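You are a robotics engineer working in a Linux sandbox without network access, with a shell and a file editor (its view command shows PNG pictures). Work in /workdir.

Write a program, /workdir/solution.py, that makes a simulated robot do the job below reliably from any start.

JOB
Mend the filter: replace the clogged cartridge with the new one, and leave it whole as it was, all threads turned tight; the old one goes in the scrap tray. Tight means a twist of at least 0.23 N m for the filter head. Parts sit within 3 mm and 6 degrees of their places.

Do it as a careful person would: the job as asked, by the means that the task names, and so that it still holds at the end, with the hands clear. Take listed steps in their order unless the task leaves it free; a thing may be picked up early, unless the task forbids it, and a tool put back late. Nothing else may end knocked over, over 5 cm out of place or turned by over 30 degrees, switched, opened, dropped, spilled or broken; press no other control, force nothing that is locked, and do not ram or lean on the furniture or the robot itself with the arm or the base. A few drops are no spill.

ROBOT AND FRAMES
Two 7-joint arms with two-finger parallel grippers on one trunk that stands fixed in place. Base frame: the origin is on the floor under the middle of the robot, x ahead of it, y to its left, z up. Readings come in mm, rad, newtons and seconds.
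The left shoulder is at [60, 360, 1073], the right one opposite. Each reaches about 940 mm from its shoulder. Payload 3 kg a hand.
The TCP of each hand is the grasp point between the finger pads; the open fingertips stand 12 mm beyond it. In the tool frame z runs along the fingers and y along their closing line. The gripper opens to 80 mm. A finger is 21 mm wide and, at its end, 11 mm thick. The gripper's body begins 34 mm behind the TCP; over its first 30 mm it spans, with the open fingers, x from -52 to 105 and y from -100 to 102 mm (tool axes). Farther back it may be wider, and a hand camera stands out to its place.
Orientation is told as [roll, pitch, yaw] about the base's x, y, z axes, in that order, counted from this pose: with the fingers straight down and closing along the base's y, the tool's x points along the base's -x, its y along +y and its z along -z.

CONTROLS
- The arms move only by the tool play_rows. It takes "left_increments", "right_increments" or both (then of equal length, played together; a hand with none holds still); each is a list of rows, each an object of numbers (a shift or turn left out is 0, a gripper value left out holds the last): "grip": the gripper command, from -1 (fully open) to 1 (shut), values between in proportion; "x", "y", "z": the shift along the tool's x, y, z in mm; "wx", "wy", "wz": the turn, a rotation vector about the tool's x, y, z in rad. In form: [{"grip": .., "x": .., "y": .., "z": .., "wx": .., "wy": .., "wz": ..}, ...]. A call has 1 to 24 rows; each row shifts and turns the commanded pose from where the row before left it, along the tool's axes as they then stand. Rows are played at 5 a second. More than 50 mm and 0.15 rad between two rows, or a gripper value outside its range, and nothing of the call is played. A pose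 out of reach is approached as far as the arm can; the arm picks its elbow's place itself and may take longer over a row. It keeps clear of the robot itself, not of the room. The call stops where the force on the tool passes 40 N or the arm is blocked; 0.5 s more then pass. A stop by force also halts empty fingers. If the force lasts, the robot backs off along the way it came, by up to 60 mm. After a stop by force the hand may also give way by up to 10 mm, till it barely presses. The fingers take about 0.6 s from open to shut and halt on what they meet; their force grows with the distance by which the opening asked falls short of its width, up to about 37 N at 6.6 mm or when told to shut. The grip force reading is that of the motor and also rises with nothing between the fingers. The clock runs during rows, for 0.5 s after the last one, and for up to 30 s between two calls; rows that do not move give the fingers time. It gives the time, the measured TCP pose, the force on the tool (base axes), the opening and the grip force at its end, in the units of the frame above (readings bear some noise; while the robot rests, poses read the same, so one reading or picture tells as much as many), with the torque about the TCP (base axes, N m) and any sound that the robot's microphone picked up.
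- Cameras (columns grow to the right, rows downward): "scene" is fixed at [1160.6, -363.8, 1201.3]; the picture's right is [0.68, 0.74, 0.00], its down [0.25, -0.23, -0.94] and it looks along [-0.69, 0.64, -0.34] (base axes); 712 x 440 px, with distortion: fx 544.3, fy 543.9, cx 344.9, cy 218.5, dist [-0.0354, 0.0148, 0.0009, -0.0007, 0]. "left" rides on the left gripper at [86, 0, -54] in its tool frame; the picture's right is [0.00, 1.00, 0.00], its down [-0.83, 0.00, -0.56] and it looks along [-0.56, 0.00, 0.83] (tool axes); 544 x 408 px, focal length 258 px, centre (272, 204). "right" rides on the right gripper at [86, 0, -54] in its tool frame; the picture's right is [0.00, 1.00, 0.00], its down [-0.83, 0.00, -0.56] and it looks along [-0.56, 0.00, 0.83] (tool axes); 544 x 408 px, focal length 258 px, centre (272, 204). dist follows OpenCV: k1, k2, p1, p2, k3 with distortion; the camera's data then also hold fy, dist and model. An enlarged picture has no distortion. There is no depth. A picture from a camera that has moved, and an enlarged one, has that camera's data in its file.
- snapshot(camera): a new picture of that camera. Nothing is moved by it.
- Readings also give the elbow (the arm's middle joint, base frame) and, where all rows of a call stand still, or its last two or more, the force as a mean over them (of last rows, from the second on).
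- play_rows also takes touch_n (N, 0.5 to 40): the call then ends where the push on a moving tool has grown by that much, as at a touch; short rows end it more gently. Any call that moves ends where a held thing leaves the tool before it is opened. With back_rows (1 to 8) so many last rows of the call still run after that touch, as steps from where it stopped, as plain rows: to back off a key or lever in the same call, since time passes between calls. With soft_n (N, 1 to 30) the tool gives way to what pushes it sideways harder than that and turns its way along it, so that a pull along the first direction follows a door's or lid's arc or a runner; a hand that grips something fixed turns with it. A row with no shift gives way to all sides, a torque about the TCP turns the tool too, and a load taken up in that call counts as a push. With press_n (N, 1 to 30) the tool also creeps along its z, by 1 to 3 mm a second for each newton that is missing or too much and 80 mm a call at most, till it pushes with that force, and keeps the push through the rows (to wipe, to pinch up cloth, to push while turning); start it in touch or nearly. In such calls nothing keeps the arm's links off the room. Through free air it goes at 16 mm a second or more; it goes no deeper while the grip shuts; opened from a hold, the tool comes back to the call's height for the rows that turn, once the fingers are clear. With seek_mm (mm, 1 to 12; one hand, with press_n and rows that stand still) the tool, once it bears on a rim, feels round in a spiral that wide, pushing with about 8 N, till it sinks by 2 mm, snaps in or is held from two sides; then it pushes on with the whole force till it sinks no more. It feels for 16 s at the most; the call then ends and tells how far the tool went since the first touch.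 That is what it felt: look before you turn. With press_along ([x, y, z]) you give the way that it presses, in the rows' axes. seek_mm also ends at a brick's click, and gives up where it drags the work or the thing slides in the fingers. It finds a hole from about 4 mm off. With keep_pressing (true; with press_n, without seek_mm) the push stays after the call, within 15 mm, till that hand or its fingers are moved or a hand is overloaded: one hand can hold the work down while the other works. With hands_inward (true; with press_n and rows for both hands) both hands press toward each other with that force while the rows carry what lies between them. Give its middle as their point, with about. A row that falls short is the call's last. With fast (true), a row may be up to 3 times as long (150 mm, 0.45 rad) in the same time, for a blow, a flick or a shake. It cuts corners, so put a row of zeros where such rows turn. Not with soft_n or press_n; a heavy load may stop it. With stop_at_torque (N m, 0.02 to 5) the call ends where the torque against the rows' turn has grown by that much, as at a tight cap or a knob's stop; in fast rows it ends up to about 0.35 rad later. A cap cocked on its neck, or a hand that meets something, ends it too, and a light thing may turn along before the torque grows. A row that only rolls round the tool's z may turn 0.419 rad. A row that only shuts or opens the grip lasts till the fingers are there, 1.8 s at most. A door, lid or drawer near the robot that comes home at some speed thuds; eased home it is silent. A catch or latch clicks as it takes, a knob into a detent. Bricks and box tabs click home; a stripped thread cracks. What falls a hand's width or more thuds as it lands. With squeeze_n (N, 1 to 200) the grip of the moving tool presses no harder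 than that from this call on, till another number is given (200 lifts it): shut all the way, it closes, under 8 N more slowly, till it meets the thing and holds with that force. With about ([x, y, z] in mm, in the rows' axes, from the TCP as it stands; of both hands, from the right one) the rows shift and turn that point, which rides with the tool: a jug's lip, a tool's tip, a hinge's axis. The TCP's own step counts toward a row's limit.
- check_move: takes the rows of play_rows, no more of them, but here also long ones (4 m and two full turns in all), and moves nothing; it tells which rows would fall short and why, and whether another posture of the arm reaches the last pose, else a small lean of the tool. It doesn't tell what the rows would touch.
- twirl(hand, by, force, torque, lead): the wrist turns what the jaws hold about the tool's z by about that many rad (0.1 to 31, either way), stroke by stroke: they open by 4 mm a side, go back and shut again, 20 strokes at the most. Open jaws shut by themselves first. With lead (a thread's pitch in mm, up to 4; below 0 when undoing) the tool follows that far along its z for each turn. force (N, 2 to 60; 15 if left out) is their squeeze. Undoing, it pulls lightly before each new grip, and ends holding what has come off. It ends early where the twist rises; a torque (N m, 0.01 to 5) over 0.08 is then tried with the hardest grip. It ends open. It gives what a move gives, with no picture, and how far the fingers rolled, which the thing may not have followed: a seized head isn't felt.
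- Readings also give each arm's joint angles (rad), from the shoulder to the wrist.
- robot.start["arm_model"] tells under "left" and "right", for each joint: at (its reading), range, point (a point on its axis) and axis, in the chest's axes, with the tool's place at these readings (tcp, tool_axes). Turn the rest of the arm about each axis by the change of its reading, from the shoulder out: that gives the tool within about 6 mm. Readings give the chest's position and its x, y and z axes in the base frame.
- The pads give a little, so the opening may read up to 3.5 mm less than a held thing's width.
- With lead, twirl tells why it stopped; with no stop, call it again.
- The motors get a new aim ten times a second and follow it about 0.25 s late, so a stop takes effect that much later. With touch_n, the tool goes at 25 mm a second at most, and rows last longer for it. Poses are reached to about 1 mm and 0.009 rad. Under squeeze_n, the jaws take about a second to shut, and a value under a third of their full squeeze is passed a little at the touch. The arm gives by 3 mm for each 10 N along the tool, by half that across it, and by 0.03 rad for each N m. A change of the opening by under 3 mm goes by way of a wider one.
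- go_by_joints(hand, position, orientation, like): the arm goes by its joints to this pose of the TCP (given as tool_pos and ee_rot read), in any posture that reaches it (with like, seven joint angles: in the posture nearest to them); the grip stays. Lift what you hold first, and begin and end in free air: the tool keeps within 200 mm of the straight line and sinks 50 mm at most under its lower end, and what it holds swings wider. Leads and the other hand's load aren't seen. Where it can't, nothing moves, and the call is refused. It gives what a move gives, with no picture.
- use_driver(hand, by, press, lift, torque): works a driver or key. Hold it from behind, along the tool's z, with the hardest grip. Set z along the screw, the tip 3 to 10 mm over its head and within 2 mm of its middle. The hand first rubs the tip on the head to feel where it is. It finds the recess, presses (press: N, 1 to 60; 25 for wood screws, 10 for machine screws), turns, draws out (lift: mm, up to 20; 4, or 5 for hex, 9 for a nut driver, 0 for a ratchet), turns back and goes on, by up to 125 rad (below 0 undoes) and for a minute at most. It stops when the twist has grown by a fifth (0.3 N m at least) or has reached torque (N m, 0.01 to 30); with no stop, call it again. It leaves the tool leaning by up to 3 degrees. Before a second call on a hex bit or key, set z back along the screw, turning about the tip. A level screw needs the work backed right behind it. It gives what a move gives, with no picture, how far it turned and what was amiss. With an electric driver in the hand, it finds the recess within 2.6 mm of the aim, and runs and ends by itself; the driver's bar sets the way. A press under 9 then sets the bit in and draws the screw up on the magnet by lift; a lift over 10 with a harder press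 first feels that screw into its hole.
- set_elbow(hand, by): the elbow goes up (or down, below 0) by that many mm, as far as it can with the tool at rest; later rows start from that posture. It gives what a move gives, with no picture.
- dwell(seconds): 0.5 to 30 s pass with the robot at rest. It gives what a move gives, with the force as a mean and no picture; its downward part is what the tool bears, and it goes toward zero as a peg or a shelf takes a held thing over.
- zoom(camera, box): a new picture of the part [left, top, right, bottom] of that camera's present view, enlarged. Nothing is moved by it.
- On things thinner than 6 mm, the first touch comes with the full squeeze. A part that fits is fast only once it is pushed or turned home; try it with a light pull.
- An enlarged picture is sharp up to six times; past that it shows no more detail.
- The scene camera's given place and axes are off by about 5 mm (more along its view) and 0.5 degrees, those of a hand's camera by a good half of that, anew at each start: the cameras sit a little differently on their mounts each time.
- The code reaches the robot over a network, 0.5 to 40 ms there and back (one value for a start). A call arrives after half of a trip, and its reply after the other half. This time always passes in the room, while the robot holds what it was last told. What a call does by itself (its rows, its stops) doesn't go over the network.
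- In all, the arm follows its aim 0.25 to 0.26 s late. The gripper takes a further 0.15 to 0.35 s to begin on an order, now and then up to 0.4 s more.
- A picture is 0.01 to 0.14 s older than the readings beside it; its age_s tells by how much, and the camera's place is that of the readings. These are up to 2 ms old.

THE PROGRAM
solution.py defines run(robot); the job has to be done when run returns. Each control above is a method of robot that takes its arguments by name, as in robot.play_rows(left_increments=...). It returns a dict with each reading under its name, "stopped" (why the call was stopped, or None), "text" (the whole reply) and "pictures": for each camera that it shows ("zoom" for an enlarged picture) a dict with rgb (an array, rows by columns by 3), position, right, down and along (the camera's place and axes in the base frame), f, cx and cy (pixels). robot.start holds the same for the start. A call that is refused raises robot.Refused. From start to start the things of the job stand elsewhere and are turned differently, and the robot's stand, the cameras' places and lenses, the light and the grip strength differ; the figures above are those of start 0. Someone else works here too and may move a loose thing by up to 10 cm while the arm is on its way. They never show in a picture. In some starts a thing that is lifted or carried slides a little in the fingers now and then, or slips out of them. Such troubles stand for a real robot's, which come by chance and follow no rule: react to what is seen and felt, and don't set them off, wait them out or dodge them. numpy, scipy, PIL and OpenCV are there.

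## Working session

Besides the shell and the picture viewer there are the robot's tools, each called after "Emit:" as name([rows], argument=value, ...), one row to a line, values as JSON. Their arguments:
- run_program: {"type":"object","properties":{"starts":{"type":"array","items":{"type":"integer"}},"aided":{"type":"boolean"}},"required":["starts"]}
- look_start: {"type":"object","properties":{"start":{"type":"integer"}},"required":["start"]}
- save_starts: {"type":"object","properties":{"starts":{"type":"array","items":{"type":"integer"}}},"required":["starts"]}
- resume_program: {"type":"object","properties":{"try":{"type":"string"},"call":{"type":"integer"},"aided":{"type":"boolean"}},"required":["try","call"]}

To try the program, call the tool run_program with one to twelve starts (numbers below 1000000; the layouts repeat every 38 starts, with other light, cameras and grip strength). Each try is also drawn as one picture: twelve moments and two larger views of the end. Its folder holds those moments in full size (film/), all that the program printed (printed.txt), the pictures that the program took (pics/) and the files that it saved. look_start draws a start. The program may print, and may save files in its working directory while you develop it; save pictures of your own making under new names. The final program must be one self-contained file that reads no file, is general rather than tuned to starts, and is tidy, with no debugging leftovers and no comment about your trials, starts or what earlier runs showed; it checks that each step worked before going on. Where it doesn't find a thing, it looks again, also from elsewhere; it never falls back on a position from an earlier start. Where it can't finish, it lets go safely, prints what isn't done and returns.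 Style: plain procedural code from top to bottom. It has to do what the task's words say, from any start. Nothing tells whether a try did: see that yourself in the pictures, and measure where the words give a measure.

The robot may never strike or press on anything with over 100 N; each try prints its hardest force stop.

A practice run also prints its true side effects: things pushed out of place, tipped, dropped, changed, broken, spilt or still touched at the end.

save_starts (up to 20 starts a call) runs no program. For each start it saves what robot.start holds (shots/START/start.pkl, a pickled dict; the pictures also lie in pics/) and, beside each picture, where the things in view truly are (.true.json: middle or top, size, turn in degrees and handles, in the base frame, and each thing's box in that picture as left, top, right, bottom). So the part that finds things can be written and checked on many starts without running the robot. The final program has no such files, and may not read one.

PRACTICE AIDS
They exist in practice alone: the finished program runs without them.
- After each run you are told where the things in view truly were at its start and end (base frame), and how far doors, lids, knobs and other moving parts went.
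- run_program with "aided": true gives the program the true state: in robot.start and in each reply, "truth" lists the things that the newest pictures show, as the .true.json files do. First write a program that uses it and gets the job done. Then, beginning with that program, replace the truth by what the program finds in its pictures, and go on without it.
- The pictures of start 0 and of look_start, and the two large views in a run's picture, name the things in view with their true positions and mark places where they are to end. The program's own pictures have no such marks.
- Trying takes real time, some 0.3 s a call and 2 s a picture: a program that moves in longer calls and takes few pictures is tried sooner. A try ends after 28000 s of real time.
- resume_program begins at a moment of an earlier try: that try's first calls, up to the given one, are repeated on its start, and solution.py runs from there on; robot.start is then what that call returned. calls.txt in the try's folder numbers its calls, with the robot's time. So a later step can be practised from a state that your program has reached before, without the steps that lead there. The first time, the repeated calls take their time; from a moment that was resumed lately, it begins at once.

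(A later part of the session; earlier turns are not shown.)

Emit:
run_program(starts=[4,5,6,7,8,9], aided=true)

```text
start 4: the program ran to its end; ended at 539 s after 346 calls; force stops 0; side effects: none; picture: runs/012_start4/film.png
truly, at the start (base frame, mm): filter bowl middle [726.0, 118.0, 819.0], turned -128.0 degrees; new cartridge middle [577.0, 282.0, 830.0], turned -142.0 degrees; filter head middle [726.0, 118.0, 879.0], turned -128.0 degrees; tray top [554.0, 86.0, 784.0], turned 108.0 degrees; scrap tray middle [554.0, 86.0, 792.0], turned 108.0 degrees
truly, at the end (base frame, mm): filter bowl middle [729.0, 118.0, 819.0], turned -128.0 degrees; filter head middle [729.0, 118.0, 879.0], turned -172.0 degrees; clogged cartridge middle [566.0, 81.0, 834.0], turned 35.0 degrees; tray top [566.0, 82.0, 784.0], turned 104.0 degrees
truly, parts that move: right upper drawer slides from 0 (shut) to 410 (open) mm: 0 at the start, 0 to 0 on the way, 0 at the end; counter cupboard door turns from 0 (shut) to 105 (open) degrees: 0 at the start, 0 to 0 on the way, 0 at the end
t hand): the torque grew by the amount asked; the commanded pose is now the measured one []
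   new keys {'stopped in row 3 (right hand)': 'the torque grew by the amount asked; the commanded pose is now the measured one'}
   screw t=480.7 r p=[535.2, 202.0, 903.3] rot=[0.002, 0.003, 0.778] F=[-0.6, -0.5, 0.5] M=[-0.01, 0.01, 0.02] w=23.9 q7=0.527 [0.04, -0.07, 0.01]
total 1143 yaw vs first -45.5
   tighten t=482.2 r p=[535.5, 201.6, 903.4] rot=[0.002, 0.004, 0.754] F=[-1.12, 0.76, 0.2] M=[0.0, 0.07, 0.66] w=23.9 q7=0.548 [0.09, 0.06, -0.62] -46.9
pipe view bowl [535.0, 202.0, 819.0] y89.0 t0 | new [534.0, 202.0, 835.0] y158.0 t0 | head [535.0, 202.0, 879.0] y45.0 t0 | old [566.0, 81.0, 834.0] y35.0 t0 tcp [536.  202.3 972.9]
pipe view bowl [535.0, 202.0, 819.0] y89.0 t0 | new [534.0, 202.0, 835.0] y158.0 t0 | head [535.0, 202.0, 879.0] y45.0 t0 | old [566.0, 81.0, 834.0] y35.0 t0 tcp [535.9 201.6 966.7]
   !! 513.2 stopped in row 6 (left hand): the force on the tool changed by as much as was asked; the commanded pose now lies on the row's line, as far along as the tool got []
top t=513.2 l p=[535.9, 202.1, 903.6] rot=[0.002, -0.005, 0.787] F=[-0.1, -0.7, 0.5] M=[-0.01, -0.04, 0.03] w=39.9 q7=1.178
pipe t=514.3 l p=[535.8, 202.2, 903.7] rot=[0.002, -0.005, 0.787] F=[-0.23, 0.4, 0.22] M=[-0.01, 0.04, 0.0] w=24.0 q7=1.178
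pipe held bowl [535.0, 201.0, 819.0] y89.0 t0 | new [535.0, 201.0, 835.0] y158.0 t0 | head [535.0, 201.0, 879.0] y45.0 t0 | old [566.0, 81.0, 834.0] y35.0 t0 tcp [535.8 202.2 903.7]
filter lifted bowl [535.0, 200.0, 934.0] y89.0 t0 | new [535.0, 200.0, 950.0] y158.0 t0 | head [535.0, 200.0, 994.0] y45.0 t0 | old [566.0, 81.0, 834.0] y35.0 t0 tcp [ 535.8  201.2 1018.4]
filter arrived bowl [728.0, 119.0, 827.0] y-128.0 t1 | new [728.0, 119.0, 843.0] y-59.0 t1 | head [728.0, 118.0, 887.0] y-172.0 t1 | old [566.0, 81.0, 834.0] y35.0 t0 tcp [726.5 117.8 911.1]
   !! 528.8 stopped in row 5 (left hand): the force on the tool changed by as much as was asked; the commanded pose now lies on the row's line, as far along as the tool got []
down t=528.8 l p=[726.9, 116.7, 903.7] rot=[-0.004, 0.001, -3.001] F=[-0.5, -0.6, -2.6] M=[-0.01, 0.03, 0.01] w=24.0 q7=-2.395
pipe view bowl [729.0, 118.0, 819.0] y-128.0 t0 | new [729.0, 118.0, 835.0] y-59.0 t0 | head [729.0, 118.0, 879.0] y-172.0 t0 | old [566.0, 81.0, 834.0] y35.0 t0 tcp [726.1 116.1 974.9]
   far off left [ 400.  360. 1120.] [ 400.  361. 1116.] [-0.517, -0.768, 0.426, 2.583, 0.304, 1.288, -0.286]

start 5: the program ran to its end; ended at 558 s after 349 calls; force stops 0; side effects: none; picture: runs/012_start5/film.png
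truly, at the start (base frame, mm): filter bowl middle [729.0, 134.0, 819.0], turned -74.0 degrees; new cartridge middle [851.0, 203.0, 830.0], turned -51.0 degrees; filter head middle [729.0, 134.0, 879.0], turned -74.0 degrees; tray top [760.0, -65.0, 784.0], turned 0.0 degrees; scrap tray middle [760.0, -65.0, 792.0], turned 0.0 degrees
truly, at the end (base frame, mm): filter bowl middle [728.0, 134.0, 819.0], turned -73.0 degrees; filter head middle [728.0, 134.0, 879.0], turned 36.0 degrees; clogged cartridge middle [761.0, -65.0, 834.0], turned -101.0 degrees; tray top [760.0, -65.0, 784.0], turned 0.0 degrees
truly, parts that move: counter cupboard door turns from 0 (shut) to 105 (open) degrees: 0 at the start, 0 to 0 on the way, 0 at the end; right upper drawer slides from 0 (shut) to 410 (open) mm: 0 at the start, 0 to 0 on the way, 0 at the end
.4] -66.7
   tighten t=498.8 l p=[681.8, 60.8, 907.9] rot=[-0.002, -0.002, -2.78] F=[-0.39, -0.07, -0.14] M=[0.05, 0.02, 0.39] w=24.3 q7=-2.145 [-0.03, -0.06, -0.36] -69.3
   tighten t=500.3 l p=[681.8, 60.8, 907.9] rot=[-0.002, -0.002, -2.815] F=[-0.17, -0.27, -0.1] M=[0.03, 0.02, 0.41] w=24.3 q7=-2.176 [-0.02, -0.04, -0.4] -71.3
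   tighten t=501.8 l p=[681.9, 60.8, 907.9] rot=[-0.002, -0.002, -2.853] F=[-0.26, -0.27, 0.59] M=[0.0, -0.03, 0.66] w=24.4 q7=-2.213 [0.0, -0.06, -0.63] -73.5
pipe view bowl [682.0, 62.0, 819.0] y-91.0 t0 | new [682.0, 62.0, 835.0] y-68.0 t0 | head [682.0, 61.0, 879.0] y19.0 t0 | old [761.0, -65.0, 834.0] y-101.0 t0 tcp [682.8  59.  978.5]
pipe view bowl [682.0, 61.0, 819.0] y-91.0 t0 | new [682.0, 62.0, 835.0] y-68.0 t0 | head [682.0, 61.0, 879.0] y18.0 t0 | old [761.0, -65.0, 834.0] y-101.0 t0 tcp [681.9  60.9 966.8]
   !! 536.1 stopped in row 6 (left hand): the force on the tool changed by as much as was asked; the commanded pose now lies on the row's line, as far along as the tool got []
top t=536.1 l p=[682.5, 60.9, 903.2] rot=[0.0, -0.002, 0.335] F=[0.4, 0.0, 0.7] M=[0.03, -0.01, -0.01] w=40.0 q7=1.03
pipe t=537.3 l p=[682.4, 61.1, 903.3] rot=[0.0, -0.002, 0.335] F=[-0.06, 0.44, 0.48] M=[0.02, -0.04, -0.03] w=24.0 q7=1.028
pipe held bowl [682.0, 61.0, 819.0] y-91.0 t0 | new [682.0, 62.0, 835.0] y-68.0 t0 | head [682.0, 61.0, 879.0] y19.0 t0 | old [761.0, -65.0, 834.0] y-101.0 t0 tcp [682.4  61.1 903.3]
filter lifted bowl [682.0, 61.0, 932.0] y-91.0 t0 | new [682.0, 62.0, 948.0] y-68.0 t0 | head [683.0, 61.0, 992.0] y19.0 t0 | old [761.0, -65.0, 834.0] y-101.0 t0 tcp [ 682.9   61.2 1016.8]
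filter arrived bowl [729.0, 134.0, 826.0] y-73.0 t0 | new [729.0, 134.0, 842.0] y-51.0 t0 | head [729.0, 134.0, 886.0] y36.0 t0 | old [761.0, -65.0, 834.0] y-101.0 t0 tcp [729.5 133.7 910.4]
   !! 549.3 stopped in row 4 (left hand): the force on the tool changed by as much as was asked; the commanded pose now lies on the row's line, as far along as the tool got []
   new keys {'stopped in row 4 (left hand)': "the force on the tool changed by as much as was asked; the commanded pose now lies on the row's line, as far along as the tool got"}
down t=549.3 l p=[728.5, 134.1, 903.5] rot=[0.002, 0.0, 0.634] F=[0.2, 0.3, -2.1] M=[-0.01, 0.0, 0.0] w=24.0 q7=1.164
pipe view bowl [728.0, 134.0, 819.0] y-73.0 t0 | new [728.0, 134.0, 835.0] y-51.0 t0 | head [728.0, 134.0, 879.0] y36.0 t0 | old [761.0, -65.0, 834.0] y-101.0 t0 tcp [727.8 133.2 973.4]

start 6: the program crashed; ended at 216 s after 130 calls; force stops 0; side effects: sf bowl is still touched; sf head is still touched; picture: runs/012_start6/film.png
truly, at the start (base frame, mm): filter bowl middle [598.0, 243.0, 819.0], turned -131.0 degrees; new cartridge middle [686.0, 254.0, 830.0], turned 106.0 degrees; filter head middle [598.0, 243.0, 879.0], turned -131.0 degrees; tray top [643.0, 61.0, 784.0], turned 106.0 degrees; scrap tray middle [643.0, 61.0, 792.0], turned 106.0 degrees
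truly, at the end (base frame, mm): filter bowl middle [583.0, 190.0, 819.0], turned 90.0 degrees; new cartridge middle [686.0, 254.0, 830.0], turned 106.0 degrees; filter head middle [584.0, 192.0, 933.0], turned -179.0 degrees; clogged cartridge middle [583.0, 191.0, 835.0], turned 90.0 degrees; tray top [643.0, 61.0, 784.0], turned 106.0 degrees; scrap tray middle [643.0, 61.0, 792.0], turned 106.0 degrees; hairbrush middle [960.0, 329.0, 800.0], turned 172.0 degrees; lid middle [880.0, 450.0, 828.0], turned -90.0 degrees; body butter jar middle [880.0, 450.0, 805.0], turned -90.0 degrees
truly, parts that move: right upper drawer slides from 0 (shut) to 410 (open) mm: 0 at the start, 0 to 0 on the way, 0 at the end; counter cupboard door turns from 0 (shut) to 105 (open) degrees: 0 at the start, 0 to 0 on the way, 0 at the end
.005, -3.115] F=[-4.48, -1.56, 0.25] M=[0.16, 0.09, -0.03] w=24.2 q7=-2.089
pull t=82.0 r p=[584.0, 191.4, 905.4] rot=[0.002, -0.005, -3.115] F=[-2.74, -0.97, -7.27] M=[0.05, 0.05, -0.05] w=24.2 q7=-2.091
stroke 271 t=102.0 r p=[582.6, 189.7, 905.3] rot=[-0.002, -0.003, -3.117] F=[1.42, 1.99, -3.24] M=[0.07, 0.11, 0.04] w=24.2 q7=-2.075
pull t=103.8 r p=[582.3, 189.0, 907.1] rot=[0.0, -0.002, -3.117] F=[2.89, 2.99, -9.47] M=[0.03, -0.12, 0.01] w=24.2 q7=-2.073
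stroke 451 t=122.9 r p=[582.5, 189.5, 907.3] rot=[0.0, 0.0, -3.126] F=[-0.75, 2.11, -2.94] M=[0.1, 0.13, 0.02] w=24.1 q7=-2.058
pull t=124.6 r p=[582.9, 190.3, 910.1] rot=[0.001, 0.0, -3.126] F=[-0.31, 1.87, -12.0] M=[-0.04, 0.14, 0.01] w=24.1 q7=-2.061
stroke 631 t=143.8 r p=[583.1, 190.3, 908.8] rot=[-0.002, -0.005, -3.116] F=[-3.48, 0.58, 0.87] M=[-0.02, 0.0, -0.07] w=24.1 q7=-2.077
pull t=145.5 r p=[583.3, 189.8, 911.0] rot=[-0.002, -0.003, -3.119] F=[-1.46, 1.82, -8.96] M=[0.09, -0.12, 0.03] w=24.1 q7=-2.075
stroke 811 t=167.3 r p=[582.6, 190.2, 910.2] rot=[0.0, -0.001, -3.122] F=[-0.72, 1.11, -2.62] M=[0.01, 0.01, 0.0] w=24.3 q7=-2.054
pull t=169.0 r p=[583.3, 190.4, 912.9] rot=[0.002, 0.0, -3.122] F=[-0.11, 0.32, -12.22] M=[-0.03, -0.1, 0.05] w=24.3 q7=-2.056
stroke 991 t=190.4 r p=[582.9, 189.8, 912.2] rot=[-0.002, 0.003, -3.119] F=[-1.52, 2.18, -1.6] M=[0.16, 0.1, 0.0] w=24.0 q7=-2.056
pull t=192.1 r p=[583.2, 190.0, 915.0] rot=[0.003, 0.005, -3.121] F=[-0.72, 1.95, -10.87] M=[0.13, 0.1, -0.02] w=24.0 q7=-2.053
stroke 1171 t=212.1 r p=[582.8, 191.0, 913.9] rot=[-0.004, -0.004, -3.114] F=[-3.31, -1.0, -1.55] M=[-0.04, 0.15, -0.01] w=24.1 q7=-2.065
pull t=213.8 r p=[583.9, 191.6, 920.8] rot=[-0.005, 0.002, -3.119] F=[0.08, -0.09, -1.11] M=[0.02, 0.0, -0.01] w=24.1 q7=-2.061
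head off bowl [583.0, 190.0, 819.0] y90.0 t0 | new [686.0, 254.0, 830.0] y106.0 t0 | head [585.0, 192.0, 895.0] y-179.0 t0 tcp [583.9 191.6 920.8]
rest None
Traceback (most recent call last):
  File "solution.py", line 282, in run
    try: job(st)
         ~~~^^^^
  File "solution.py", line 241, in job
    carry(st,B,best[1]+10*UP,attitude(best[2]),56,36,('head',),'head'); set_down(st,B); let_go(st,B,40); look(st,B,'pipe view',best[1],50)
               ~~~~^^^
TypeError: 'NoneType' object is not subscriptable

start 7: the program ran to its end; ended at 544 s after 337 calls; force stops 0; side effects: none; picture: runs/012_start7/film.png
truly, at the start (base frame, mm): filter bowl middle [749.0, 219.0, 819.0], turned -117.0 degrees; new cartridge middle [704.0, 111.0, 830.0], turned -28.0 degrees; filter head middle [749.0, 219.0, 879.0], turned -117.0 degrees; tray top [760.0, -65.0, 784.0], turned 0.0 degrees; scrap tray middle [760.0, -65.0, 792.0], turned 0.0 degrees
truly, at the end (base frame, mm): filter bowl middle [748.0, 220.0, 819.0], turned -117.0 degrees; filter head middle [748.0, 220.0, 879.0], turned 48.0 degrees; clogged cartridge middle [760.0, -66.0, 834.0], turned 66.0 degrees; tray top [760.0, -65.0, 784.0], turned 0.0 degrees
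truly, parts that move: right upper drawer slides from 0 (shut) to 410 (open) mm: 0 at the start, 0 to 0 on the way, 0 at the end; counter cupboard door turns from 0 (shut) to 105 (open) degrees: 0 at the start, 0 to 0 on the way, 0 at the end
[-0.04, -0.26, -0.38] -8.5
   tighten t=486.1 l p=[680.8, 32.0, 903.6] rot=[-0.005, -0.002, -1.758] F=[0.16, -0.03, 0.5] M=[-0.03, -0.16, 0.31] w=24.3 q7=-1.192 [0.03, 0.19, -0.37] -10.7
   tighten t=487.6 l p=[680.8, 32.0, 903.5] rot=[-0.005, -0.002, -1.796] F=[-0.1, -0.13, 0.44] M=[0.0, 0.12, 0.41] w=24.3 q7=-1.229 [-0.04, -0.25, -0.44] -12.8
   tighten t=489.1 l p=[680.8, 31.9, 903.5] rot=[-0.005, -0.002, -1.838] F=[-0.27, -0.16, 0.45] M=[0.03, -0.02, 0.38] w=24.3 q7=-1.265 [0.08, 0.13, -0.35] -15.2
   tighten t=490.6 l p=[680.9, 31.9, 903.5] rot=[-0.005, -0.002, -1.876] F=[-0.4, -0.29, 1.95] M=[-0.04, 0.0, 0.53] w=24.4 q7=-1.3 [0.07, 0.04, -0.5] -17.4
pipe view bowl [681.0, 32.0, 819.0] y89.0 t0 | new [681.0, 31.0, 835.0] y-110.0 t0 | head [681.0, 32.0, 879.0] y-106.0 t0 | old [760.0, -66.0, 834.0] y66.0 t0 tcp [680.8  31.3 972.6]
pipe view bowl [681.0, 32.0, 819.0] y89.0 t0 | new [681.0, 32.0, 835.0] y-110.0 t0 | head [681.0, 32.0, 879.0] y-106.0 t0 | old [760.0, -66.0, 834.0] y66.0 t0 tcp [681.4  33.3 965.8]
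   !! 522.6 stopped in row 6 (left hand): the force on the tool changed by as much as was asked; the commanded pose now lies on the row's line, as far along as the tool got []
top t=522.6 l p=[681.7, 31.8, 903.6] rot=[-0.007, -0.005, -1.848] F=[0.1, -0.2, 0.0] M=[0.01, -0.03, 0.04] w=39.8 q7=-1.272
pipe t=523.7 l p=[681.5, 31.8, 903.6] rot=[-0.005, -0.003, -1.848] F=[0.02, 0.24, 0.01] M=[-0.02, -0.03, 0.04] w=24.1 q7=-1.271
pipe held bowl [681.0, 32.0, 819.0] y89.0 t0 | new [682.0, 31.0, 835.0] y-110.0 t0 | head [682.0, 32.0, 879.0] y-106.0 t0 | old [760.0, -66.0, 834.0] y66.0 t0 tcp [681.5  31.8 903.6]
filter lifted bowl [681.0, 32.0, 933.0] y89.0 t0 | new [681.0, 31.0, 949.0] y-110.0 t0 | head [681.0, 32.0, 993.0] y-106.0 t0 | old [760.0, -66.0, 834.0] y66.0 t0 tcp [ 681.2   31.9 1017.6]
filter arrived bowl [748.0, 220.0, 827.0] y-117.0 t0 | new [748.0, 220.0, 843.0] y44.0 t0 | head [748.0, 220.0, 887.0] y48.0 t0 | old [760.0, -66.0, 834.0] y66.0 t0 tcp [748.3 219.8 911.2]
   !! 536.1 stopped in row 5 (left hand): the force on the tool changed by as much as was asked; the commanded pose now lies on the row's line, as far along as the tool got []
down t=536.1 l p=[748.5, 219.9, 903.6] rot=[0.0, 0.0, 0.841] F=[-0.3, 0.5, -2.5] M=[-0.02, 0.01, -0.01] w=24.1 q7=0.963
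pipe view bowl [748.0, 220.0, 819.0] y-117.0 t0 | new [748.0, 220.0, 835.0] y44.0 t0 | head [748.0, 220.0, 879.0] y48.0 t0 | old [760.0, -66.0, 834.0] y66.0 t0 tcp [748.3 220.7 973. ]

start 8: the program ran to its end; ended at 512 s after 321 calls; force stops 0; side effects: none; picture: runs/012_start8/film.png
truly, at the start (base frame, mm): filter bowl middle [608.0, 208.0, 819.0], turned -125.0 degrees; new cartridge middle [609.0, 49.0, 830.0], turned 85.0 degrees; filter head middle [608.0, 208.0, 879.0], turned -125.0 degrees; tray top [660.0, -65.0, 784.0], turned 0.0 degrees; scrap tray middle [660.0, -65.0, 792.0], turned 0.0 degrees
truly, at the end (base frame, mm): filter bowl middle [608.0, 207.0, 819.0], turned -125.0 degrees; filter head middle [608.0, 207.0, 879.0], turned 60.0 degrees; clogged cartridge middle [661.0, -65.0, 834.0], turned 89.0 degrees; tray top [660.0, -65.0, 784.0], turned 0.0 degrees
truly, parts that move: right upper drawer slides from 0 (shut) to 410 (open) mm: 0 at the start, 0 to 0 on the way, 0 at the end; counter cupboard door turns from 0 (shut) to 105 (open) degrees: 0 at the start, 0 to 0 on the way, 0 at the end
d; the commanded pose is now the measured one'}
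   screw t=457.3 r p=[582.9, 169.5, 903.7] rot=[-0.009, -0.003, 1.719] F=[1.1, 0.7, -0.3] M=[0.02, -0.01, -0.3] w=23.9 q7=-0.747 [-0.01, 0.0, 0.33]
total 1072 yaw vs first 8.6
   tighten t=458.9 r p=[583.1, 169.3, 903.7] rot=[-0.008, -0.003, 1.7] F=[0.18, -0.49, -0.16] M=[-0.01, -0.03, 0.27] w=23.9 q7=-0.73 [-0.1, -0.03, -0.2] 7.5
   tighten t=460.4 r p=[583.1, 169.3, 903.7] rot=[-0.009, -0.004, 1.662] F=[-0.01, -0.41, 0.23] M=[-0.06, 0.02, 0.39] w=23.9 q7=-0.695 [0.01, 0.01, -0.43] 5.3
   tighten t=461.9 r p=[583.0, 169.3, 903.6] rot=[-0.009, -0.003, 1.623] F=[0.22, -0.06, 0.23] M=[0.04, -0.06, 0.45] w=23.9 q7=-0.658 [-0.06, 0.01, -0.42] 3.1
pipe view bowl [583.0, 170.0, 819.0] y89.0 t0 | new [583.0, 170.0, 835.0] y94.0 t0 | head [583.0, 170.0, 879.0] y-86.0 t0 | old [661.0, -65.0, 834.0] y89.0 t0 tcp [583.9 169.8 974.1]
pipe view bowl [583.0, 170.0, 819.0] y89.0 t0 | new [583.0, 170.0, 835.0] y94.0 t0 | head [583.0, 170.0, 879.0] y-86.0 t0 | old [661.0, -65.0, 834.0] y89.0 t0 tcp [582.2 170.  965.8]
   !! 491.8 stopped in row 5 (left hand): the force on the tool changed by as much as was asked; the commanded pose now lies on the row's line, as far along as the tool got []
top t=491.8 l p=[583.3, 169.8, 903.2] rot=[0.0, 0.002, -1.501] F=[0.2, 1.3, -0.1] M=[0.03, -0.04, -0.03] w=39.4 q7=-1.133
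pipe t=492.9 l p=[583.2, 169.8, 903.3] rot=[0.0, 0.002, -1.501] F=[-0.35, -0.32, 0.42] M=[0.0, -0.02, -0.01] w=23.9 q7=-1.133
pipe held bowl [583.0, 170.0, 819.0] y89.0 t0 | new [583.0, 170.0, 835.0] y94.0 t0 | head [583.0, 170.0, 879.0] y-86.0 t0 | old [661.0, -65.0, 834.0] y89.0 t0 tcp [583.2 169.8 903.3]
filter lifted bowl [583.0, 171.0, 933.0] y89.0 t0 | new [583.0, 171.0, 949.0] y94.0 t0 | head [583.0, 171.0, 993.0] y-86.0 t0 | old [661.0, -65.0, 834.0] y89.0 t0 tcp [ 582.7  171.1 1017.6]
filter arrived bowl [608.0, 207.0, 827.0] y-125.0 t0 | new [608.0, 207.0, 843.0] y-120.0 t0 | head [608.0, 207.0, 887.0] y60.0 t0 | old [661.0, -65.0, 834.0] y89.0 t0 tcp [607.7 207.  911.4]
   !! 504.1 stopped in row 5 (left hand): the force on the tool changed by as much as was asked; the commanded pose now lies on the row's line, as far along as the tool got []
down t=504.1 l p=[607.8, 207.2, 903.3] rot=[0.002, 0.0, 1.047] F=[0.0, -0.2, -2.8] M=[0.01, -0.01, -0.02] w=23.9 q7=1.306
pipe view bowl [608.0, 207.0, 819.0] y-125.0 t0 | new [608.0, 207.0, 835.0] y-120.0 t0 | head [608.0, 207.0, 879.0] y60.0 t0 tcp [607.5 207.5 973.9]

start 9: the program ran to its end; ended at 435 s after 294 calls; force stops 1, the hardest at 42 N; side effects: none; picture: runs/012_start9/film.png
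truly, at the start (base frame, mm): filter bowl middle [755.0, 152.0, 819.0], turned -156.0 degrees; new cartridge middle [903.0, 124.0, 830.0], turned -109.0 degrees; filter head middle [755.0, 152.0, 879.0], turned -156.0 degrees; tray top [760.0, -115.0, 784.0], turned 0.0 degrees; scrap tray middle [760.0, -115.0, 792.0], turned 0.0 degrees
truly, at the end (base frame, mm): filter bowl middle [687.0, 20.0, 819.0], turned 88.0 degrees; new cartridge middle [688.0, 21.0, 835.0], turned -107.0 degrees; filter head middle [774.0, -111.0, 810.0], turned -1.0 degrees; clogged cartridge middle [892.0, -284.0, 801.0], turned 113.0 degrees
truly, parts that move: right upper drawer slides from 0 (shut) to 410 (open) mm: 0 at the start, 0 to 0 on the way, 0 at the end; counter cupboard door turns from 0 (shut) to 105 (open) degrees: 0 at the start, 0 to 0 on the way, 0 at the end
0.05, 0.03] -68.8
pipe view bowl [687.0, 20.0, 819.0] y88.0 t0 | new [688.0, 21.0, 835.0] y-107.0 t0 | head [774.0, -111.0, 810.0] y-1.0 t131 | old [892.0, -284.0, 801.0] y113.0 t90 tcp [ 686.7   21.1 1010.4]
   new keys {'left hand out of reach, approached as far as the arm can': 'row 15 (row 15: the arm is stretched; short by 23.0 mm and 0.0 rad)'}
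   far off left [ 774. -111.  975.] [736. -62. 989.] [0.555, 1.107, 0.009, 0.536, -0.012, 1.497, 0.546]
   far off left [ 774. -111.  897.] [736. -62. 987.] [0.555, 1.1, 0.009, 0.552, -0.012, 1.489, 0.546]
pipe view bowl [687.0, 20.0, 819.0] y88.0 t0 | new [688.0, 21.0, 835.0] y-107.0 t0 | head [774.0, -111.0, 810.0] y-1.0 t131 | old [892.0, -284.0, 801.0] y113.0 t90 tcp [736.1 -61.8 987.1]
   far off left [ 774. -111.  840.] [737. -64. 978.] [0.559, 1.134, 0.009, 0.513, -0.012, 1.492, 0.55]
   far off left [ 774. -111.  840.] [738. -65. 974.] [0.559, 1.15, 0.009, 0.494, -0.012, 1.492, 0.55]
   far off left [ 774. -111.  840.] [738. -67. 969.] [0.56, 1.166, 0.009, 0.478, -0.012, 1.494, 0.55]
   far off left [ 774. -111.  840.] [738. -68. 965.] [0.56, 1.175, 0.009, 0.473, -0.012, 1.491, 0.552]
   far off left [ 774. -111.  826.] [739. -74. 932.] [0.567, 1.225, 0.007, 0.466, -0.01, 1.442, 0.557]
top t=411.1 l p=[739.2, -74.3, 931.5] rot=[-0.001, -0.009, -0.014] F=[0.48, -0.25, -0.31] M=[-0.01, 0.01, 0.01] w=40.2 q7=0.557
pipe t=412.3 l p=[739.3, -74.3, 931.5] rot=[-0.001, -0.009, -0.014] F=[0.05, -0.04, 0.11] M=[0.01, 0.02, 0.0] w=0.1 q7=0.557
pipe held bowl [687.0, 20.0, 819.0] y88.0 t0 | new [688.0, 21.0, 835.0] y-107.0 t0 | head [774.0, -111.0, 810.0] y-1.0 t131 | old [892.0, -284.0, 801.0] y113.0 t90 tcp [739.3 -74.3 931.5]
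   far off left [ 739.  -74. 1018.] [739. -74. 932.] [0.567, 1.225, 0.007, 0.466, -0.01, 1.442, 0.557]
filter lifted bowl [687.0, 20.0, 819.0] y88.0 t0 | new [688.0, 21.0, 835.0] y-107.0 t0 | head [774.0, -111.0, 810.0] y-1.0 t131 | old [892.0, -284.0, 801.0] y113.0 t90 tcp [739.3 -74.3 931.5]
filter arrived bowl [687.0, 20.0, 819.0] y88.0 t0 | new [688.0, 21.0, 835.0] y-107.0 t0 | head [774.0, -111.0, 810.0] y-1.0 t131 | old [892.0, -284.0, 801.0] y113.0 t90 tcp [754.7 153.2 910.2]
down t=425.6 l p=[754.6, 153.0, 885.4] rot=[0.005, 0.001, 2.013] F=[-0.11, -0.22, -0.4] M=[-0.02, 0.0, 0.02] w=0.1 q7=2.04
pipe view bowl [687.0, 20.0, 819.0] y88.0 t0 | new [688.0, 21.0, 835.0] y-107.0 t0 | head [774.0, -111.0, 810.0] y-1.0 t131 | old [892.0, -284.0, 801.0] y113.0 t90 tcp [755.1 152.6 955.3]
```

```bash
cd /workdir && cat > show.sh <<'E'
#!/bin/bash
grep -v -e 'new keys' -e '   screw' -e 'force on the tool changed by as much' "$1/printed.txt" | sed -e 's/\.0,/,/g' -e 's/\.0\]/]/g' -e 's/\.0 / /g' -e 's/rot=\[[^,]*, [^,]*, /rot=[/' -e 's/ q7=.*//' | cut -c1-${2:-200}
E
chmod +x show.sh; ./show.sh runs/012_start9 | grep -v -e '^pull' -e 'far off' | head -70
```

```text
edge 633 phase -0.3
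station (np.float64(-76.8), 'left', array([683.,  20.,   0.]), np.float64(44.41586599755591), np.float64(648.5133254624214))
edge view bowl [755, 152, 819] y-156 t0 | new [903, 124, 830] y-109 t0 | head [755, 152, 879] y-156 t0 tcp [ 723.5   21.  1057.8]
pipe view bowl [755, 152, 819] y-156 t0 | new [903, 124, 830] y-109 t0 | head [755, 152, 879] y-156 t0 tcp [755.1 151.9 971.3]
pipe view bowl [755, 152, 819] y-156 t0 | new [903, 124, 830] y-109 t0 | head [755, 152, 879] y-156 t0 tcp [754.7 152.3 971.1]
pipe view bowl [755, 152, 819] y-156 t0 | new [903, 124, 830] y-109 t0 | head [755, 152, 879] y-156 t0 tcp [754.6 152.1 966.9]
top t=28.5 l p=[754, 152.3, 903.4] rot=[0.419] F=[0.7, 0.6, 0.5] M=[-0.02, -0.02, 0.01] w=39.9
pipe t=29.6 l p=[754.4, 152, 905.1] rot=[0.417] F=[-0.29, 0.13, 2.03] M=[-0.11, -0.08, 0.01] w=24.2
pipe held bowl [755, 153, 819] y-156 t1 | new [903, 124, 830] y-109 t0 | head [755, 153, 879] y-156 t1 tcp [754.4 152.  905.1]
filter lifted bowl [755, 154, 834] y-156 t1 | new [903, 124, 830] y-109 t0 | head [756, 153, 894] y-156 t1 tcp [755.  152.5 919.3]
filter arrived bowl [684, 20, 825] y90 t1 | new [903, 124, 830] y-109 t0 | head [683, 20, 885] y90 t1 tcp [683.1  20.5 910.8]
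down t=37.3 l p=[683.2, 20.7, 905.1] rot=[-1.572] F=[-0.1, -0.1, -2.5] M=[-0.02, -0.02, 0] w=24.2
pipe view bowl [685, 20, 819] y90 t0 | new [903, 124, 830] y-109 t0 | head [685, 20, 879] y90 t0 tcp [685.  21. 975.]
hold t=64.7 r p=[682.3, 20.6, 824] rot=[-0.012] F=[-0.04, -0.16, 0.14] M=[0, -0.03, 0.01] w=54.4
pipe view bowl [685, 20, 819] y90 t0 | new [903, 124, 830] y-109 t0 | head [685, 20, 879] y90 t0 tcp [684.8  19.5 966.6]
top t=74.4 l p=[685, 20.7, 903.2] rot=[-1.574] F=[-0.2, -0.3, 0.4] M=[0, -0.03, 0] w=39.8
pipe t=75.7 l p=[684.9, 20.6, 903.3] rot=[-1.574] F=[-0.32, 0, 0.44] M=[0.01, 0.01, 0.02] w=24.1
pipe held bowl [685, 20, 819] y90 t0 | new [903, 124, 830] y-109 t0 | head [685, 20, 879] y90 t0 tcp [684.9  20.6 903.3]
stroke 107 t=80.2 l p=[684.7, 20.6, 904.2] rot=[0.291] F=[0.23, -0.77, 0.72] M=[-0.08, -0.11, 0.04] w=24.1
stroke 287 t=103 l p=[684.8, 20.1, 905.4] rot=[0.297] F=[0.57, 0.39, -3.35] M=[-0.06, -0.06, 0] w=23.9
stroke 467 t=125.8 l p=[685.2, 20.2, 908] rot=[0.291] F=[-0.85, 0.16, 0.11] M=[0.09, -0.01, 0.01] w=23.8
stroke 647 t=145.1 l p=[685.2, 20.6, 908.1] rot=[0.293] F=[0.21, -0.47, -3.07] M=[0.07, -0.03, 0.01] w=23.9
stroke 827 t=166.7 l p=[684.7, 20.6, 910.2] rot=[0.292] F=[0.64, -0.34, -0.18] M=[0.02, 0.29, 0.06] w=24.1
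stroke 1007 t=187.8 l p=[684.6, 20.2, 911.8] rot=[0.293] F=[-1.4, -0.43, -3.24] M=[0.11, 0.07, 0.03] w=24.1
stroke 1187 t=208.5 l p=[685, 20.3, 913.2] rot=[0.293] F=[0.26, -0.35, -1.36] M=[-0.03, -0.01, -0.01] w=23.9
head off bowl [685, 20, 819] y90 t0 | new [903, 124, 830] y-109 t0 | head [685, 21, 894] y-163 t1 tcp [684.5  20.6 920.7]
rest (np.float64(-32.630512978888696), array([773.,  80., 836.]), np.float64(0.8459442075846464), np.float64(24.0), np.float64(41.508215645554785))
head lifted bowl [685, 20, 819] y90 t0 | new [903, 124, 830] y-109 t0 | head [686, 21, 933] y-163 t1 | old [685, 20, 835] y90 t0 tcp [684.9  20.3 959.4]
head arrived bowl [685, 20, 819] y90 t0 | new [903, 124, 830] y-109 t0 | head [774, 81, 819] y-131 t0 | old [685, 20, 835] y90 t0 tcp [773.2  80.6 845.7]
down t=226.8 l p=[774, 80.2, 840.6] rot=[0.852] F=[-0.3, -0.2, 1] M=[0, -0.04, -0.01] w=23.9
pipe view bowl [685, 20, 819] y90 t0 | new [903, 124, 830] y-109 t0 | head [774, 81, 814] y-131 t0 | old [685, 20, 835] y90 t0 tcp [772.4  80.5 910.4]
old view bowl [685, 21, 819] y90 t0 | new [903, 124, 830] y-109 t0 | head [774, 81, 814] y-131 t0 | old [685, 20, 835] y90 t0 tcp [685.4  20.7 945.8]
old lean 0 t=260.6 r p=[685.7, 19.9, 874.8] rot=[0.541] F=[-0.14, 0.03, 0.15] M=[-0.02, -0.01, 0.02] w=40.5
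old held bowl [685, 20, 819] y90 t0 | new [903, 124, 830] y-109 t0 | head [774, 81, 814] y-131 t0 | old [685, 20, 835] y90 t1 tcp [685.7  19.9 874.8]
old lifted bowl [685, 20, 819] y90 t0 | new [903, 124, 830] y-109 t0 | head [774, 81, 814] y-131 t0 | old [684, 19, 924] y90 t1 tcp [684.1  19.1 963.6]
old arrived bowl [685, 20, 819] y90 t0 | new [903, 124, 830] y-109 t0 | head [774, 81, 814] y-131 t0 | old [760, -115, 844] y78 t1 tcp [ 759.8 -115.4  883.5]
down t=272 r p=[760.9, -114, 874] rot=[0.335] F=[-0.2, -0.3, 0.8] M=[-0.03, -0.01, -0.01] w=40.5
old view bowl [685, 20, 819] y90 t0 | new [903, 124, 830] y-109 t0 | head [774, 81, 814] y-131 t0 | old [761, -113, 834] y78 t0 tcp [ 760.  -114.3  943. ]
bowl view bowl [685, 20, 819] y90 t0 | new [903, 124, 830] y-109 t0 | head [774, 81, 814] y-131 t0 | old [761, -113, 834] y78 t0 tcp [686.   19.8 932.5]
new view bowl [685, 20, 819] y90 t0 | new [903, 124, 830] y-109 t0 | head [774, 81, 814] y-131 t0 | old [761, -113, 834] y78 t0 tcp [888.1 129.4 940. ]
new lean 0.5 t=297.3 l p=[902.9, 123.4, 869.8] rot=[-0.42] F=[-0.1, -0.1, 0.18] M=[-0.03, -0.02, -0.01] w=40.6
new held bowl [685, 20, 819] y90 t0 | new [903, 124, 830] y-109 t0 | head [774, 81, 814] y-131 t0 | old [761, -113, 834] y78 t0 tcp [902.9 123.4 869.8]
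new lifted bowl [685, 20, 819] y90 t0 | new [903, 123, 921] y-109 t0 | head [774, 81, 814] y-131 t0 | old [761, -113, 834] y78 t0 tcp [903.  123.1 960.5]
new arrived bowl [685, 20, 819] y90 t0 | new [685, 20, 921] y-105 t0 | head [774, 81, 814] y-131 t0 | old [761, -113, 834] y78 t0 tcp [684.9  19.8 960.4]
down t=311.5 l p=[687.9, 19.5, 874.9] rot=[-0.344] F=[-0.3, -0.3, 0.7] M=[0.01, -0.03, 0.02] w=40.6
new view bowl [687, 20, 819] y88 t0 | new [687, 19, 835] y-105 t0 | head [774, 81, 814] y-131 t0 | old [761, -113, 834] y78 t0 tcp [686.6  19.1 944.2]
hold t=334.5 r p=[683.8, 20.1, 823.8] rot=[0.046] F=[-0.06, 0.29, -0.21] M=[0.02, 0.01, -0.04] w=54.5
pipe view bowl [687, 20, 819] y88 t0 | new [687, 19, 835] y-105 t0 | head [762, 0, 814] y-135 t0 | old [761, -113, 834] y78 t0 tcp [776.1  79.5 902.3]
MOVED head [774.  81. 814.] [762.   0. 814.]
pipe view bowl [687, 20, 819] y88 t0 | new [687, 19, 835] y-105 t0 | head [762, 0, 814] y-135 t0 | old [761, -113, 834] y78 t0 tcp [762.5   0.  900.4]
   !! 353.3 stopped in row 3 (left hand): the force on the tool passed its limit at 42 N (the readings are from after the stop); the commanded pose is now the measured one []
top t=353.3 l p=[761.2, -0.6, 850] rot=[0.777] F=[-0.4, -2.6, 0.6] M=[0.09, 0.04, 0.01] w=39.9
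pipe t=354.4 l p=[762.4, 0.5, 849.9] rot=[0.778] F=[-0.49, -0.17, 1.68] M=[0.06, 0.09, 0.02] w=22.9
pipe held bowl [687, 20, 819] y88 t0 | new [686, 20, 835] y-105 t0 | head [762, 0, 814] y-135 t0 | old [761, -113, 834] y78 t0 tcp [7.624e+02 5.000e-01 8.499e+02]
head lifted bowl [687, 20, 819] y88 t0 | new [686, 20, 835] y-105 t0 | head [762, 1, 918] y-135 t0 | old [761, -113, 834] y78 t0 tcp [7.621e+02 8.000e-01 9.539e+02]
head arrived bowl [687, 20, 819] y88 t0 | new [687, 21, 835] y-109 t0 | head [680, -2, 919] y70 t51 | old [761, -113, 834] y78 t0 tcp [687.2  20.3 955. ]
down t=364.7 l p=[686.9, 20.4, 943.5] rot=[-1.913] F=[0, -0.2, 1.2] M=[-0.07, 0.05, -0.01] w=22.4
head on bowl [687, 20, 819] y88 t0 | new [687, 21, 835] y-109 t0 | head [677, -7, 911] y70 t65 | old [761, -113, 834] y78 t0 tcp [686.9  20.4 943.5]
   !! 366.4 stopped in row 6 (left hand): the held thing left the tool; the commanded pose is now the measured one []
total 36 yaw vs first -55.1
   tighten t=367.9 l p=[686.5, 22, 940.2] rot=[-2.574] F=[0.22, 0.17, -0.01] M=[-0.01, -0.01, -0.03] w=0
   tighten t=369.4 l p=[686.4, 21.9, 940.1] rot=[-2.616] F=[-0.1, -0.14, -0.27] M=[0.01, 0, -0.02] w=0
   tighten t=370.9 l p=[686.6, 21.9, 941.6] rot=[-2.655] F=[0.11, -0.05, 0.03] M=[-0.01, 0, 0] w=0
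   tighten t=372.4 l p=[686.6, 21.7, 941.2] rot=[-2.695] F=[-0.12, 0.12, -0.22] M=[0.01, -0.02, -0.03] w=0
   tighten t=373.9 l p=[686.4, 21.5, 941.1] rot=[-2.735] F=[-0.09, 0.16, -0.14] M=[0.01, 0, 0.03] w=0
   tighten t=375.4 l p=[686.4, 21.3, 940.8] rot=[-2.775] F=[0.2, 0.07, 0] M=[0.01, 0.01, -0.04] w=0
pipe view bowl [687, 20, 819] y88 t0 | new [688, 21, 835] y-107 t0 | head [774, -111, 810] y-1 t131 | old [892, -284, 801] y113 t90 tcp [ 686.7   21.1 1010.4]
pipe view bowl [687, 20, 819] y88 t0 | new [688, 21, 835] y-107 t0 | head [774, -111, 810] y-1 t131 | old [892, -284, 801] y113 t90 tcp [736.1 -61.8 987.1]
top t=411.1 l p=[739.2, -74.3, 931.5] rot=[-0.014] F=[0.48, -0.25, -0.31] M=[-0.01, 0.01, 0.01] w=40.2
pipe t=412.3 l p=[739.3, -74.3, 931.5] rot=[-0.014] F=[0.05, -0.04, 0.11] M=[0.01, 0.02, 0] w=0.1
```

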